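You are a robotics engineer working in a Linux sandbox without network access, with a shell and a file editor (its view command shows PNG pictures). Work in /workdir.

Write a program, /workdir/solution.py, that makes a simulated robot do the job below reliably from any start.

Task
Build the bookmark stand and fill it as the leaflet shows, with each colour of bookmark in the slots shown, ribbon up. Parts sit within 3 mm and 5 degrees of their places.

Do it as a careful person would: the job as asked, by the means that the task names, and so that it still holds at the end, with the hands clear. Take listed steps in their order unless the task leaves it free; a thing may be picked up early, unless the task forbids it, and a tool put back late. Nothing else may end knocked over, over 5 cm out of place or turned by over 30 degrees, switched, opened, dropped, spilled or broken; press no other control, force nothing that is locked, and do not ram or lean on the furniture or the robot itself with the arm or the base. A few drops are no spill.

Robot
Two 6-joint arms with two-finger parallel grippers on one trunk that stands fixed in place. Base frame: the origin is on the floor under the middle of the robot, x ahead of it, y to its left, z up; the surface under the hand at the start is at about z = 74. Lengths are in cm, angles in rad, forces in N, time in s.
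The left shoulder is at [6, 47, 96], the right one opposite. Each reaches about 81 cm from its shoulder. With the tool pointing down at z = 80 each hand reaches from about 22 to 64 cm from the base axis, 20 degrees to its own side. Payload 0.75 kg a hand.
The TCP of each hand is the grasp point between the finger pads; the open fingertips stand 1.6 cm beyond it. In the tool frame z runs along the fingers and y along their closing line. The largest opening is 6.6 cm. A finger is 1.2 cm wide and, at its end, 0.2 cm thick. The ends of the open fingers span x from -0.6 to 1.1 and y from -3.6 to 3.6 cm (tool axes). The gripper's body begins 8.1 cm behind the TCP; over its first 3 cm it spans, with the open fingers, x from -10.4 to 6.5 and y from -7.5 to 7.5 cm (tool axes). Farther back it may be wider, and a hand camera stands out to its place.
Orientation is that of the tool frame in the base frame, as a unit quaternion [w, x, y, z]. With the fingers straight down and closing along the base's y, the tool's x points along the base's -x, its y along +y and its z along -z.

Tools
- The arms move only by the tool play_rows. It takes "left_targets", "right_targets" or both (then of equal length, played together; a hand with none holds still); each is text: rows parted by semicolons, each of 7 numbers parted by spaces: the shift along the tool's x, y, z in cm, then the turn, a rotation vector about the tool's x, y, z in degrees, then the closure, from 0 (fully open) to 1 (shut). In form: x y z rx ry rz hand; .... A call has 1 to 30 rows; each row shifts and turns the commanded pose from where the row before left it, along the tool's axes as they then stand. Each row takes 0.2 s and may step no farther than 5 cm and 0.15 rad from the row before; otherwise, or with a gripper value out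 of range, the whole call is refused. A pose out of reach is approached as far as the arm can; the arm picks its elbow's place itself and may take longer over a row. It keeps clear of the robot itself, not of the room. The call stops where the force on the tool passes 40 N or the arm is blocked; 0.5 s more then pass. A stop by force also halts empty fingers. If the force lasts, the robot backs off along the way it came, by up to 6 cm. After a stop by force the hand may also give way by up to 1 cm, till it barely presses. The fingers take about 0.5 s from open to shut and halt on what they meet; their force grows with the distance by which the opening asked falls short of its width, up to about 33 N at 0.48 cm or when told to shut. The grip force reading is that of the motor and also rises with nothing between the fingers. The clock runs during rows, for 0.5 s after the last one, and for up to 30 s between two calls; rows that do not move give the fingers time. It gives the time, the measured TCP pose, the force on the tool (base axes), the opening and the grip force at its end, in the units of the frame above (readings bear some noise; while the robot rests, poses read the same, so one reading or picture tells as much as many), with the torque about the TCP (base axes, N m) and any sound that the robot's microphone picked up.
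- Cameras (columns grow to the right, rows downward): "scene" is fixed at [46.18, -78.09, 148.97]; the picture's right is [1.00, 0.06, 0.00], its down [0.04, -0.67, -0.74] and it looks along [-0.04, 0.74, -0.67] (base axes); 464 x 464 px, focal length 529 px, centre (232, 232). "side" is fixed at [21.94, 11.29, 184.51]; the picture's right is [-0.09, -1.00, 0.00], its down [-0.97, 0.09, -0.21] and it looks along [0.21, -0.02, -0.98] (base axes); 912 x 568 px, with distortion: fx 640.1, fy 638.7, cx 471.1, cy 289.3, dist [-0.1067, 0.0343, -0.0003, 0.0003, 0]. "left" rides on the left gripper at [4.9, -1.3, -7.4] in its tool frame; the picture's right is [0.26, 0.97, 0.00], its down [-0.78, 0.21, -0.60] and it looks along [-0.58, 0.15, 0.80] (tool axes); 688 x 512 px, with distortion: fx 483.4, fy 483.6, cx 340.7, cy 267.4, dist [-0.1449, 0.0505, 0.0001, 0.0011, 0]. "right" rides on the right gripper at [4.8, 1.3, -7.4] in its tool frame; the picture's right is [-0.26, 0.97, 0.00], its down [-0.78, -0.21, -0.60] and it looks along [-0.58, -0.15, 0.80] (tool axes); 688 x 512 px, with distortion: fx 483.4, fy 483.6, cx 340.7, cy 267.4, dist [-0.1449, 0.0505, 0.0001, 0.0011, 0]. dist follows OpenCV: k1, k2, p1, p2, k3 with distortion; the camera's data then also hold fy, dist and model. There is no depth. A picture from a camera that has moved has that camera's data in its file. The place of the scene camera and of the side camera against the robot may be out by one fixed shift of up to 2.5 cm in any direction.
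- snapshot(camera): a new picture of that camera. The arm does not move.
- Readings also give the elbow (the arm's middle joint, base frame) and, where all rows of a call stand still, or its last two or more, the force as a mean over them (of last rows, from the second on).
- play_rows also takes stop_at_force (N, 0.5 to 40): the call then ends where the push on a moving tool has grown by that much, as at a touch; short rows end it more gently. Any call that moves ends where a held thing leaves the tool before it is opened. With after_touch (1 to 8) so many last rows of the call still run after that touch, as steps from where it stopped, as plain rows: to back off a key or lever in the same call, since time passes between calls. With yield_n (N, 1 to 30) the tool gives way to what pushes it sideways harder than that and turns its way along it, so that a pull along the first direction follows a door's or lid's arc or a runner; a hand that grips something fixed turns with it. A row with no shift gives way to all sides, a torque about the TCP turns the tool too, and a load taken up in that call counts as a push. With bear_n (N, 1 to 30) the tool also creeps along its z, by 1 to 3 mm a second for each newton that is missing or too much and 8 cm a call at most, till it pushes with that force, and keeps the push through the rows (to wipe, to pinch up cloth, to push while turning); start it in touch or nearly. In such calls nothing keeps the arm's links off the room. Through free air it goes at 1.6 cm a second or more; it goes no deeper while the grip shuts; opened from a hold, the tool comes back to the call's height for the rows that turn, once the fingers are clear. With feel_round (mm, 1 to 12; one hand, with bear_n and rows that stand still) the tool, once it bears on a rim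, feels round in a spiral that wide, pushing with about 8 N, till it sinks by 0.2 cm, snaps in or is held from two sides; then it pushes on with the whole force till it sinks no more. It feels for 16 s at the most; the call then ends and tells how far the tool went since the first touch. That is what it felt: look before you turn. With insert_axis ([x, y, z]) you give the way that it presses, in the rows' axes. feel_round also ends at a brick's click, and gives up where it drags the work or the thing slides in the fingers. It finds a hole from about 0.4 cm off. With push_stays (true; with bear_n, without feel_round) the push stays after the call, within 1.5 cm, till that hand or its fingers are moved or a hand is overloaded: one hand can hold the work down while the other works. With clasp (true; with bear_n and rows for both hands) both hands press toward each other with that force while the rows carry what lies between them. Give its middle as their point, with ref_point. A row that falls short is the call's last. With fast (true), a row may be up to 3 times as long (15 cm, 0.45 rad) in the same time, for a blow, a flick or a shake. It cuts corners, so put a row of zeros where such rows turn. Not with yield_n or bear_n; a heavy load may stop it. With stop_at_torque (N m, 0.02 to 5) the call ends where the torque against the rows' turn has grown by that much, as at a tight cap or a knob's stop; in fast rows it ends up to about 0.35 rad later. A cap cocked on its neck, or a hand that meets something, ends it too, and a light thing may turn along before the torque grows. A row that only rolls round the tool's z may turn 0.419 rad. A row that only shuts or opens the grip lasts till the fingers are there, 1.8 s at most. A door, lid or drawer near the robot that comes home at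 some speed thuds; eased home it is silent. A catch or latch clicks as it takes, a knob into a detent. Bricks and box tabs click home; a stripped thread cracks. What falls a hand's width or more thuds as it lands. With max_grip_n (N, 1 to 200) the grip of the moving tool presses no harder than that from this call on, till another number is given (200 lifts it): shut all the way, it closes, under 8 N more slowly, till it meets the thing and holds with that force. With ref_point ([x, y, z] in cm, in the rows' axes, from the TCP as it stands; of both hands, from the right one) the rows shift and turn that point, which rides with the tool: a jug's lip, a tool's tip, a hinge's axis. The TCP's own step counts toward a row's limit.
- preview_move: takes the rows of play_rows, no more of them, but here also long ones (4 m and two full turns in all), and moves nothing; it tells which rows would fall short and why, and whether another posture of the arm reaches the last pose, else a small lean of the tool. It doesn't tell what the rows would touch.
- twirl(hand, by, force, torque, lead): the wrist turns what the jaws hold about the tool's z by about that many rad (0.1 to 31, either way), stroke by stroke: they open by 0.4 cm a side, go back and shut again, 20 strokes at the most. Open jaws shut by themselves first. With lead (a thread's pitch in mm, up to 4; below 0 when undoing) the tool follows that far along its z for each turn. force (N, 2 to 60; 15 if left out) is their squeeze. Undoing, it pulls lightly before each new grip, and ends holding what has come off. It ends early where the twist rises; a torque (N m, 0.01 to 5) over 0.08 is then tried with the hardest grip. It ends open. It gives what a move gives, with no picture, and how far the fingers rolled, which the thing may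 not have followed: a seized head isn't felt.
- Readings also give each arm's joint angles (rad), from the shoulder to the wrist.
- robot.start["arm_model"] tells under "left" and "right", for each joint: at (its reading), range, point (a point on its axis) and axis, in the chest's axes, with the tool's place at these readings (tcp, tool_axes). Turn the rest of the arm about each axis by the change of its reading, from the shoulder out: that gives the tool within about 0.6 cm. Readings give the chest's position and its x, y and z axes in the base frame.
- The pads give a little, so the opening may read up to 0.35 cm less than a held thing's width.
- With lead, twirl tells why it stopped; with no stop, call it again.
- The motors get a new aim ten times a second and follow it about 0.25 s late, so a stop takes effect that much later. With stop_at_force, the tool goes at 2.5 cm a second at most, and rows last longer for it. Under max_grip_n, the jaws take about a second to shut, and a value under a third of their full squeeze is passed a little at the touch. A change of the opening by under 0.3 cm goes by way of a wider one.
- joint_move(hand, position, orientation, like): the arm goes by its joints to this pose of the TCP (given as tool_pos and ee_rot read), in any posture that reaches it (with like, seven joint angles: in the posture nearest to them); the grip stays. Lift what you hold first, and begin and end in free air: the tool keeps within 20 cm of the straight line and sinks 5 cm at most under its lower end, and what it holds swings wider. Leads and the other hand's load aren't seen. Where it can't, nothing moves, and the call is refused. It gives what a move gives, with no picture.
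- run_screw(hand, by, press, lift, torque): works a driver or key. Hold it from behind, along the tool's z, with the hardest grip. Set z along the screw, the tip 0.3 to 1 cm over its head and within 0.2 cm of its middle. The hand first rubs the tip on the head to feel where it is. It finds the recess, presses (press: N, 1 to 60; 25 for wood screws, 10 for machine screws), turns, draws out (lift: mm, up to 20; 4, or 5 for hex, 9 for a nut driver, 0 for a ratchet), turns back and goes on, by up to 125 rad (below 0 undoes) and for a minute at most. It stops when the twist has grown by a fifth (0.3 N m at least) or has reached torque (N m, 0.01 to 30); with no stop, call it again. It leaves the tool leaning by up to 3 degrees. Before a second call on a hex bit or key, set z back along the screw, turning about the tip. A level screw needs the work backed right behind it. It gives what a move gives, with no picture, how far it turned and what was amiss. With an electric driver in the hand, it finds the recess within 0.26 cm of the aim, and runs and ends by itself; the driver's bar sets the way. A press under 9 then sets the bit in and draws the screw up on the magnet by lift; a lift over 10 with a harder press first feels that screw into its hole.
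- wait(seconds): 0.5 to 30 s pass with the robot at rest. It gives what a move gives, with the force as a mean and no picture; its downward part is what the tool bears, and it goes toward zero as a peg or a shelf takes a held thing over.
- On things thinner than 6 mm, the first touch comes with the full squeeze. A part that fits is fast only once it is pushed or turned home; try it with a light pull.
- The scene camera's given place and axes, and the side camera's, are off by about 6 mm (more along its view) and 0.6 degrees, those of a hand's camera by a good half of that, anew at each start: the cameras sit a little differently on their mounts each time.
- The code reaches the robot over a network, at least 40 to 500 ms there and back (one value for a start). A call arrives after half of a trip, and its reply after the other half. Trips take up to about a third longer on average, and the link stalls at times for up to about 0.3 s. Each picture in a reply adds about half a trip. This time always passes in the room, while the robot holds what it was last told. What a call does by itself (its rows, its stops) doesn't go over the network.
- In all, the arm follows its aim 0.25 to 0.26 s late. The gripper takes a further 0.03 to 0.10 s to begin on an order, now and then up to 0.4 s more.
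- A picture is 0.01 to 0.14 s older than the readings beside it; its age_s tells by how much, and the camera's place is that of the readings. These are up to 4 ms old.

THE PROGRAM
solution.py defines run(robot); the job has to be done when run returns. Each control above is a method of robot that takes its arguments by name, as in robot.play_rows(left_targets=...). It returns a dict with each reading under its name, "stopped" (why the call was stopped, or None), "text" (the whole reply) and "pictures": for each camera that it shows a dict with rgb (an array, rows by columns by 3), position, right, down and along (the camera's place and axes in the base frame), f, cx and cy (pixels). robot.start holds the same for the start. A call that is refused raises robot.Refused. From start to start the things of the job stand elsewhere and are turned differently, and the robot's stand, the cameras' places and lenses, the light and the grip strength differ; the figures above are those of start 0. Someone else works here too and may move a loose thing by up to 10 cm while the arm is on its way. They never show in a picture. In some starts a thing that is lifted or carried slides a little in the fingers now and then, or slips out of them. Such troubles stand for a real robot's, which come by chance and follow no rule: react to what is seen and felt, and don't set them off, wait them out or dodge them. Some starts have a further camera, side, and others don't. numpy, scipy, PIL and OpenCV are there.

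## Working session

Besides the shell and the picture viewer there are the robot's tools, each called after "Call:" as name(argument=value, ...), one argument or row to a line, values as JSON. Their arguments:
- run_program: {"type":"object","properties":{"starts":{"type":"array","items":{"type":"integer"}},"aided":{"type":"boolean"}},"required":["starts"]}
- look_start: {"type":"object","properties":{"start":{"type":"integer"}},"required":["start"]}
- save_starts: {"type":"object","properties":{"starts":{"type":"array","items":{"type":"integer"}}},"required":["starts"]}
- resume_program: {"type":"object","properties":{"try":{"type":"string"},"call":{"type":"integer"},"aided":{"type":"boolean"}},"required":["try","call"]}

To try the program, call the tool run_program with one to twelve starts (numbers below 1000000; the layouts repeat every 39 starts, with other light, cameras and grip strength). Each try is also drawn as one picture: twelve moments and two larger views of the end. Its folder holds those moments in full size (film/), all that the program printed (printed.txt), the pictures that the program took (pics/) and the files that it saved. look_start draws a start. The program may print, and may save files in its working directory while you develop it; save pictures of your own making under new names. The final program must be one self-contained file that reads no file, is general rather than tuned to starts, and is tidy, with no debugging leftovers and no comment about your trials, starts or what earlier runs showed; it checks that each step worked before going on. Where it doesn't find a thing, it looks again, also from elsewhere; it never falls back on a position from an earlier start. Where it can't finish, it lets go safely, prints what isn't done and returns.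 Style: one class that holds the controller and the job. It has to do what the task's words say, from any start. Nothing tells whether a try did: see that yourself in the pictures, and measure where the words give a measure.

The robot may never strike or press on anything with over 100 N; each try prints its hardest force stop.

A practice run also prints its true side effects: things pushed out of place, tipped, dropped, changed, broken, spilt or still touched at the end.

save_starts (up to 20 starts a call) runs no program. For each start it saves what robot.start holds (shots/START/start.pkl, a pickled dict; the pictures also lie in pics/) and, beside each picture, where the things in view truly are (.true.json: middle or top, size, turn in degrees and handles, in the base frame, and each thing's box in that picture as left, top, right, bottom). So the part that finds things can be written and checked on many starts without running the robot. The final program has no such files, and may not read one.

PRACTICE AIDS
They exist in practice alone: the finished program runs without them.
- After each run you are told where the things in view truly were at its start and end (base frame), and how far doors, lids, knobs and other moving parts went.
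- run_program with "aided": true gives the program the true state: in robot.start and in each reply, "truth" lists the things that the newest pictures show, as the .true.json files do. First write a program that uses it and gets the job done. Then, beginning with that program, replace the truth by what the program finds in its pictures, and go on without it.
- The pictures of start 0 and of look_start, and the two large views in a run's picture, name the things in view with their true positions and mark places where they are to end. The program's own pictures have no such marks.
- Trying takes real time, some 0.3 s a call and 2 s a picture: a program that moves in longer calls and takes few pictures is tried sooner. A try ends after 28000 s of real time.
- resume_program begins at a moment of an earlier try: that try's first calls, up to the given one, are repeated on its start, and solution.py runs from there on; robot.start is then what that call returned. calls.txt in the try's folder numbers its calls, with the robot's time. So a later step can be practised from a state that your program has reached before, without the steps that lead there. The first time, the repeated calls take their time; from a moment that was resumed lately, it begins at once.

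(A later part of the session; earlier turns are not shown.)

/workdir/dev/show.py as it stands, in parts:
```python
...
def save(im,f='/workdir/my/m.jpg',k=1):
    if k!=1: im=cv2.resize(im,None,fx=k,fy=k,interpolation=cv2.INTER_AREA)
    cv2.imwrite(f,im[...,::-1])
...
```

View /workdir/runs/052_start186/film.png

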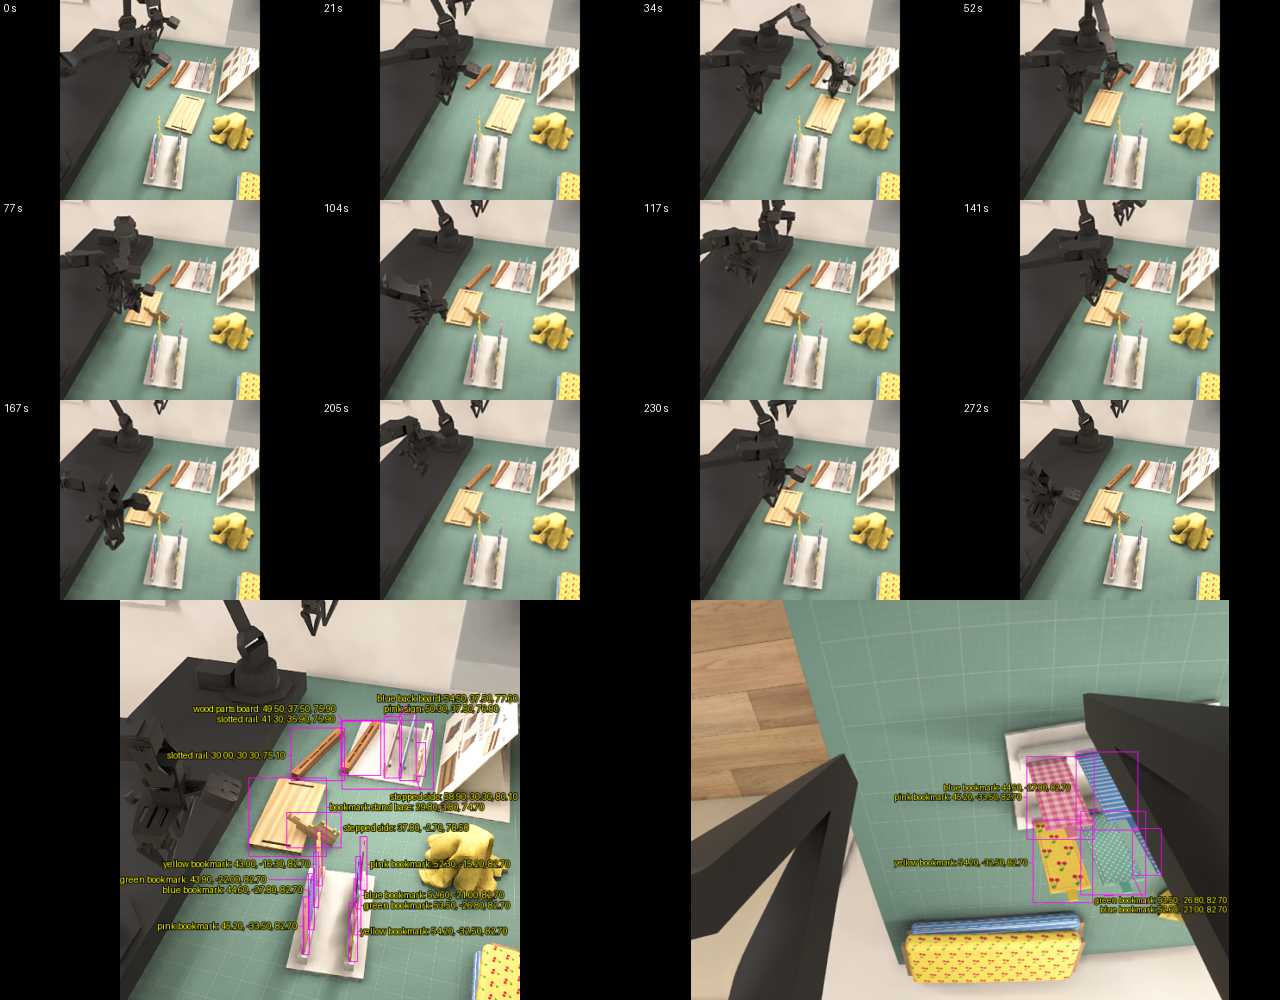

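```bash
cd /workdir; cat mont.py | head -30; P=runs/052_start186/pics; python3 mont.py my/m.jpg 3 0.75 $P/041_left.png $P/044_left.png $P/056_right.png $P/059_right.png $P/061_right.png $P/066_right.png; ls runs/052_start186/film
```

```text
import sys
from PIL import Image, ImageDraw
def mont(files,out,cols=2,rot=True,scale=1.0):
    ims=[Image.open(f).convert('RGB') for f in files]
    ims=[m.rotate(180) if (rot and m.size==(688,512)) else m for m in ims]
    w=max(m.size[0] for m in ims); h=max(m.size[1] for m in ims)
    w,h=int(w*scale),int(h*scale)
    W=Image.new('RGB',(w*cols,h*((len(ims)+cols-1)//cols)))
    for i,m in enumerate(ims):
        m=m.resize((int(m.size[0]*scale),int(m.size[1]*scale)),Image.LANCZOS)
        ImageDraw.Draw(m).text((3,3),files[i].split('/')[-1],fill=(255,0,255))
        W.paste(m,((i%cols)*w,(i//cols)*h))
    W.save(out,quality=90)
if __name__=='__main__':
    mont(sys.argv[4:],sys.argv[1],int(sys.argv[2]),True,float(sys.argv[3]))
00_0s.png
01_21s.png
02_34s.png
03_52s.png
04_77s.png
05_104s.png
06_117s.png
07_141s.png
08_167s.png
09_205s.png
10_230s.png
11_272s.png
```

View /workdir/my/m.jpg

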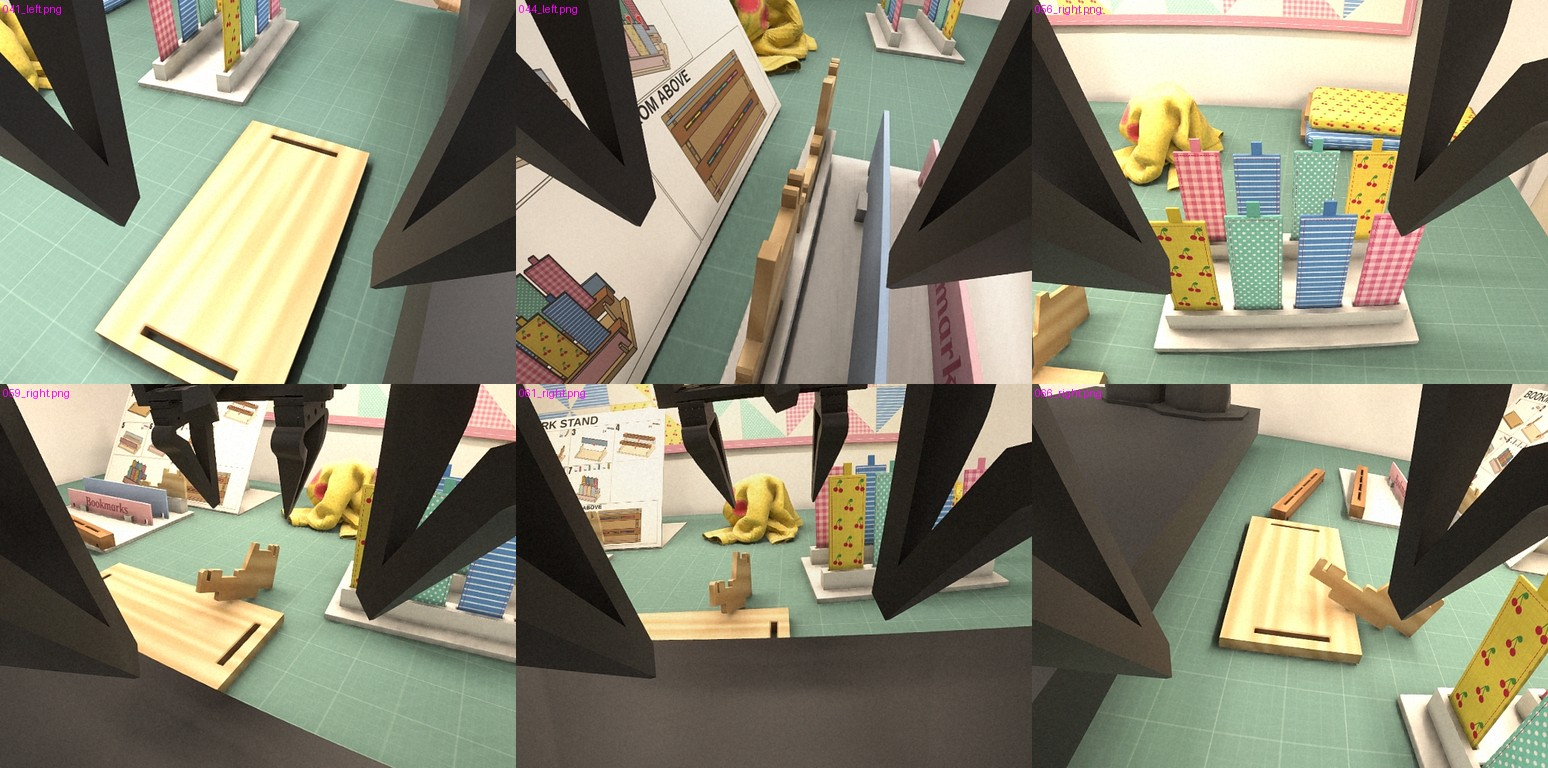

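```bash
cd /workdir; grep -H "slipped" runs/*/printed.txt | sed 's/runs.//; s/.printed.txt//' | awk -F: '{print $1, $3}' | sort | uniq -c | tail -70; ls -d runs/* | wc -l
```

```text
      1 014_start4 
      1 015_start13 
      1 015_start5 
      2 024_start19  the rail 1 slipped out of the fingers.
      1 024_start20  the rail 1 slipped out of the fingers.
      1 030_start81  the rail 2 slipped out of the fingers.
      1 031_start25  the rail 2 slipped out of the fingers.
      1 031_start32  the rail 2 slipped out of the fingers.
      1 031_start32  the side 2 slipped out of the fingers.
      1 031_start88  the rail 2 slipped out of the fingers.
      2 034_start10  the rail 1 slipped out of the fingers.
      1 034_start11  the rail 1 slipped out of the fingers.
      1 034_start11  the rail 2 slipped out of the fingers.
      1 034_start12  the rail 1 slipped out of the fingers.
      1 034_start12  the rail 2 slipped out of the fingers.
      1 034_start7  the rail 1 slipped out of the fingers.
      1 034_start7  the rail 2 slipped out of the fingers.
      1 034_start8  the rail 1 slipped out of the fingers.
      1 034_start9  the rail 1 slipped out of the fingers.
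      1 034_start9  the rail 2 slipped out of the fingers.
      1 035_start10  the rail 1 slipped out of the fingers.
      1 035_start10  the rail 2 slipped out of the fingers.
      1 035_start12  the rail 1 slipped out of the fingers.
      1 035_start12  the rail 2 slipped out of the fingers.
      3 035_start39  the rail 1 slipped out of the fingers.
      2 035_start39  the rail 2 slipped out of the fingers.
      1 035_start40  the rail 1 slipped out of the fingers.
      1 035_start40  the rail 2 slipped out of the fingers.
      1 035_start7  the rail 1 slipped out of the fingers.
      1 035_start7  the rail 2 slipped out of the fingers.
      1 035_start8  the rail 1 slipped out of the fingers.
      1 035_start8  the rail 2 slipped out of the fingers.
      1 038_start109  the rail 2 slipped out of the fingers.
      1 039_start117  the rail 2 slipped out of the fingers.
      1 039_start121  the rail 2 slipped out of the fingers.
      1 042_start154  the back board slipped out of the fingers.
      1 047_start173  the rail 2 slipped out of the fingers.
      1 047_start182  the rail 1 slipped out of the fingers.
      1 049_start176  the rail 2 slipped out of the fingers.
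      1 049_start180  the rail 2 slipped out of the fingers.
      1 049_start184  the rail 1 slipped out of the fingers.
      1 051_start1019  the rail 1 slipped out of the fingers.
      1 052_start186  the side 1 slipped out of the fingers.
      1 052_start188  the rail 1 slipped out of the fingers.
261
```

```bash
cd /workdir; python3 - <<'E'
import glob
from PIL import Image, ImageDraw
S=[185,187,188,189,190,191,192,193,194,195,196]
W=Image.new('RGB',(4*430,3*320))
for i,s in enumerate(S):
    f=sorted(glob.glob(f'runs/052_start{s}/pics/*_right.png'),key=lambda f:int(f.split('/')[-1].split('_')[0]))[-1]
    m=Image.open(f).convert('RGB').rotate(180).resize((430,320),Image.LANCZOS)
    ImageDraw.Draw(m).text((4,4),f'{s} {f.split("/")[-1]}',fill=(255,0,255))
    W.paste(m,((i%4)*430,(i//4)*320))
W.save('my/m.jpg',quality=92)
E
```

```text
(no output)
```

View /workdir/my/m.jpg

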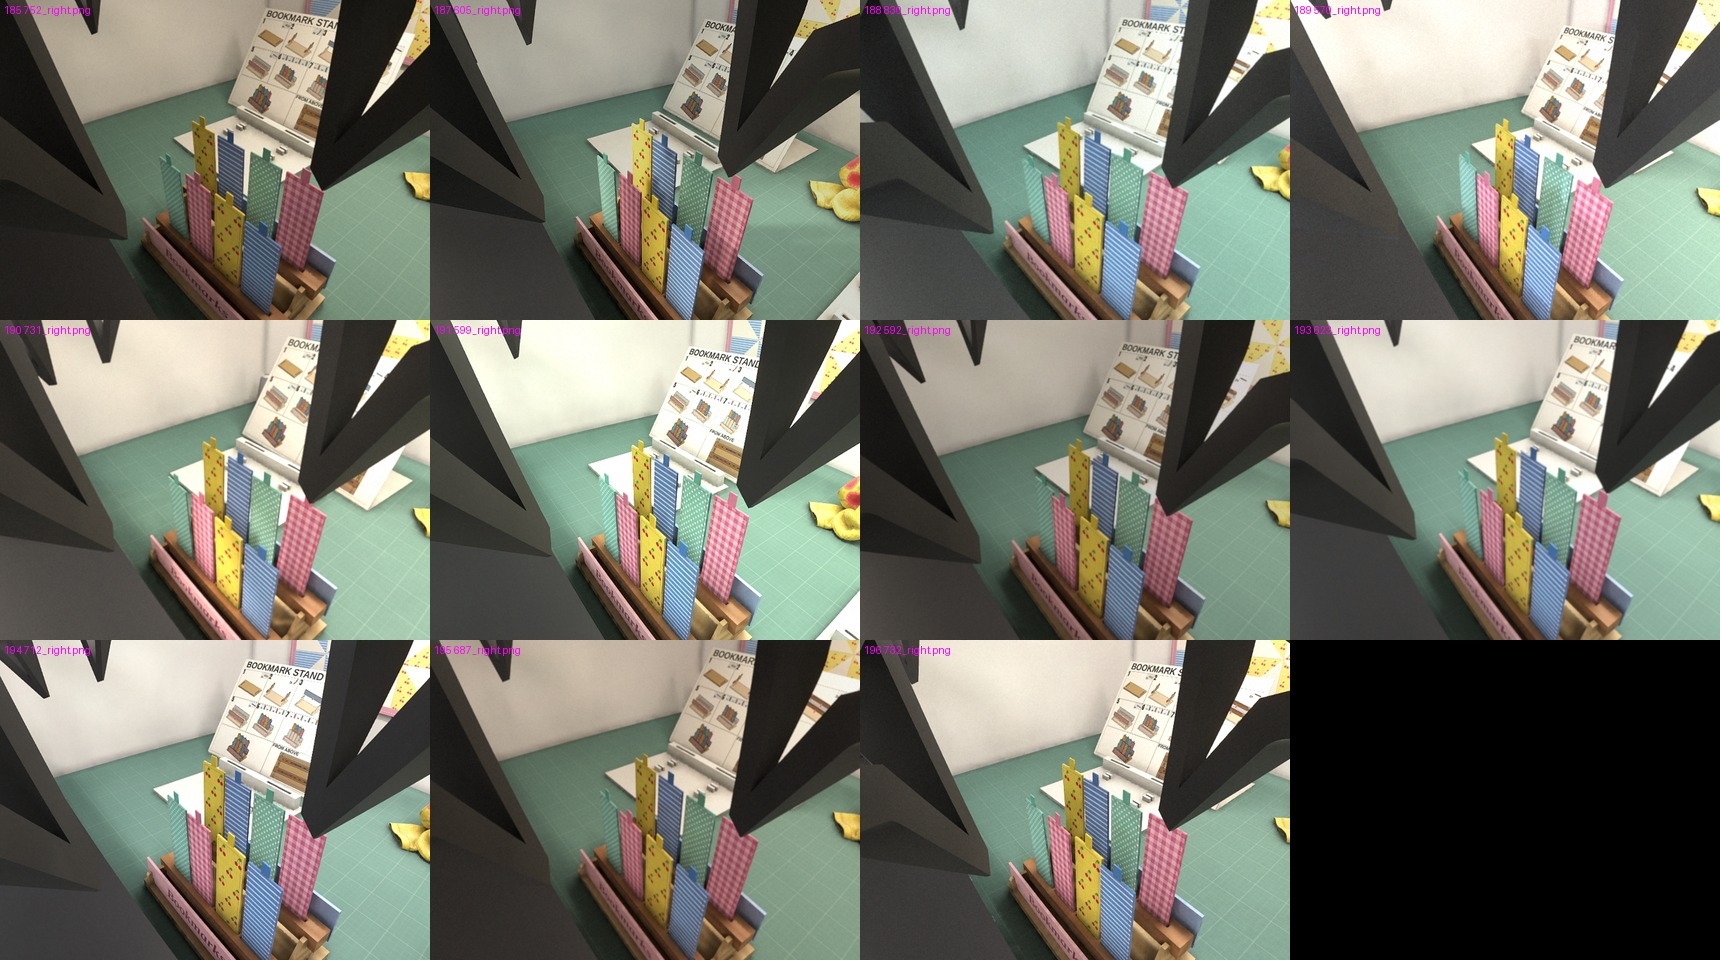

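```bash
cd /workdir; cmp solution.py runs/052_start196/solution.py && echo same; grep -n "^class \|^import\|^from" solution.py; grep -n -i "trial\|start [0-9]\|earlier\|debug\|TODO\|runs/\|print(" solution.py; sed -n 1,30p solution.py
```

```text
same
2:from itertools import product
3:from types import SimpleNamespace as Record
5:import cv2
6:import numpy as np
7:from numpy.linalg import inv, norm
8:from scipy.optimize import linear_sum_assignment
9:from scipy.spatial.distance import cdist
10:from scipy.spatial.transform import Rotation
720:class Trouble(Exception):
724:class BookmarkStand:
1373:            print(f"Cannot find: {', '.join(needed())}.")
1913:                print(f"Trouble: {trouble}.")
1923:        print(f"Not in place: {', '.join(undone)}." if undone else "The stand is built and filled.")
"""Builds the bookmark stand and fills it, guided by the two hand cameras."""
from itertools import product
from types import SimpleNamespace as Record

import cv2
import numpy as np
from numpy.linalg import inv, norm
from scipy.optimize import linear_sum_assignment
from scipy.spatial.distance import cdist
from scipy.spatial.transform import Rotation


# ---------------------------------------------------------------- poses

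def frame(position=(0, 0, 0), rotation=None):
    pose = np.eye(4)
    pose[:3, 3] = position
    if rotation is not None:
        pose[:3, :3] = rotation
    return pose


def frames(positions, rotations):
    poses = np.tile(np.eye(4), (len(positions), 1, 1))
    poses[:, :3, 3], poses[:, :3, :3] = positions, rotations
    return poses


def raised(pose, height):
    return frame((0, 0, height)) @ pose
```

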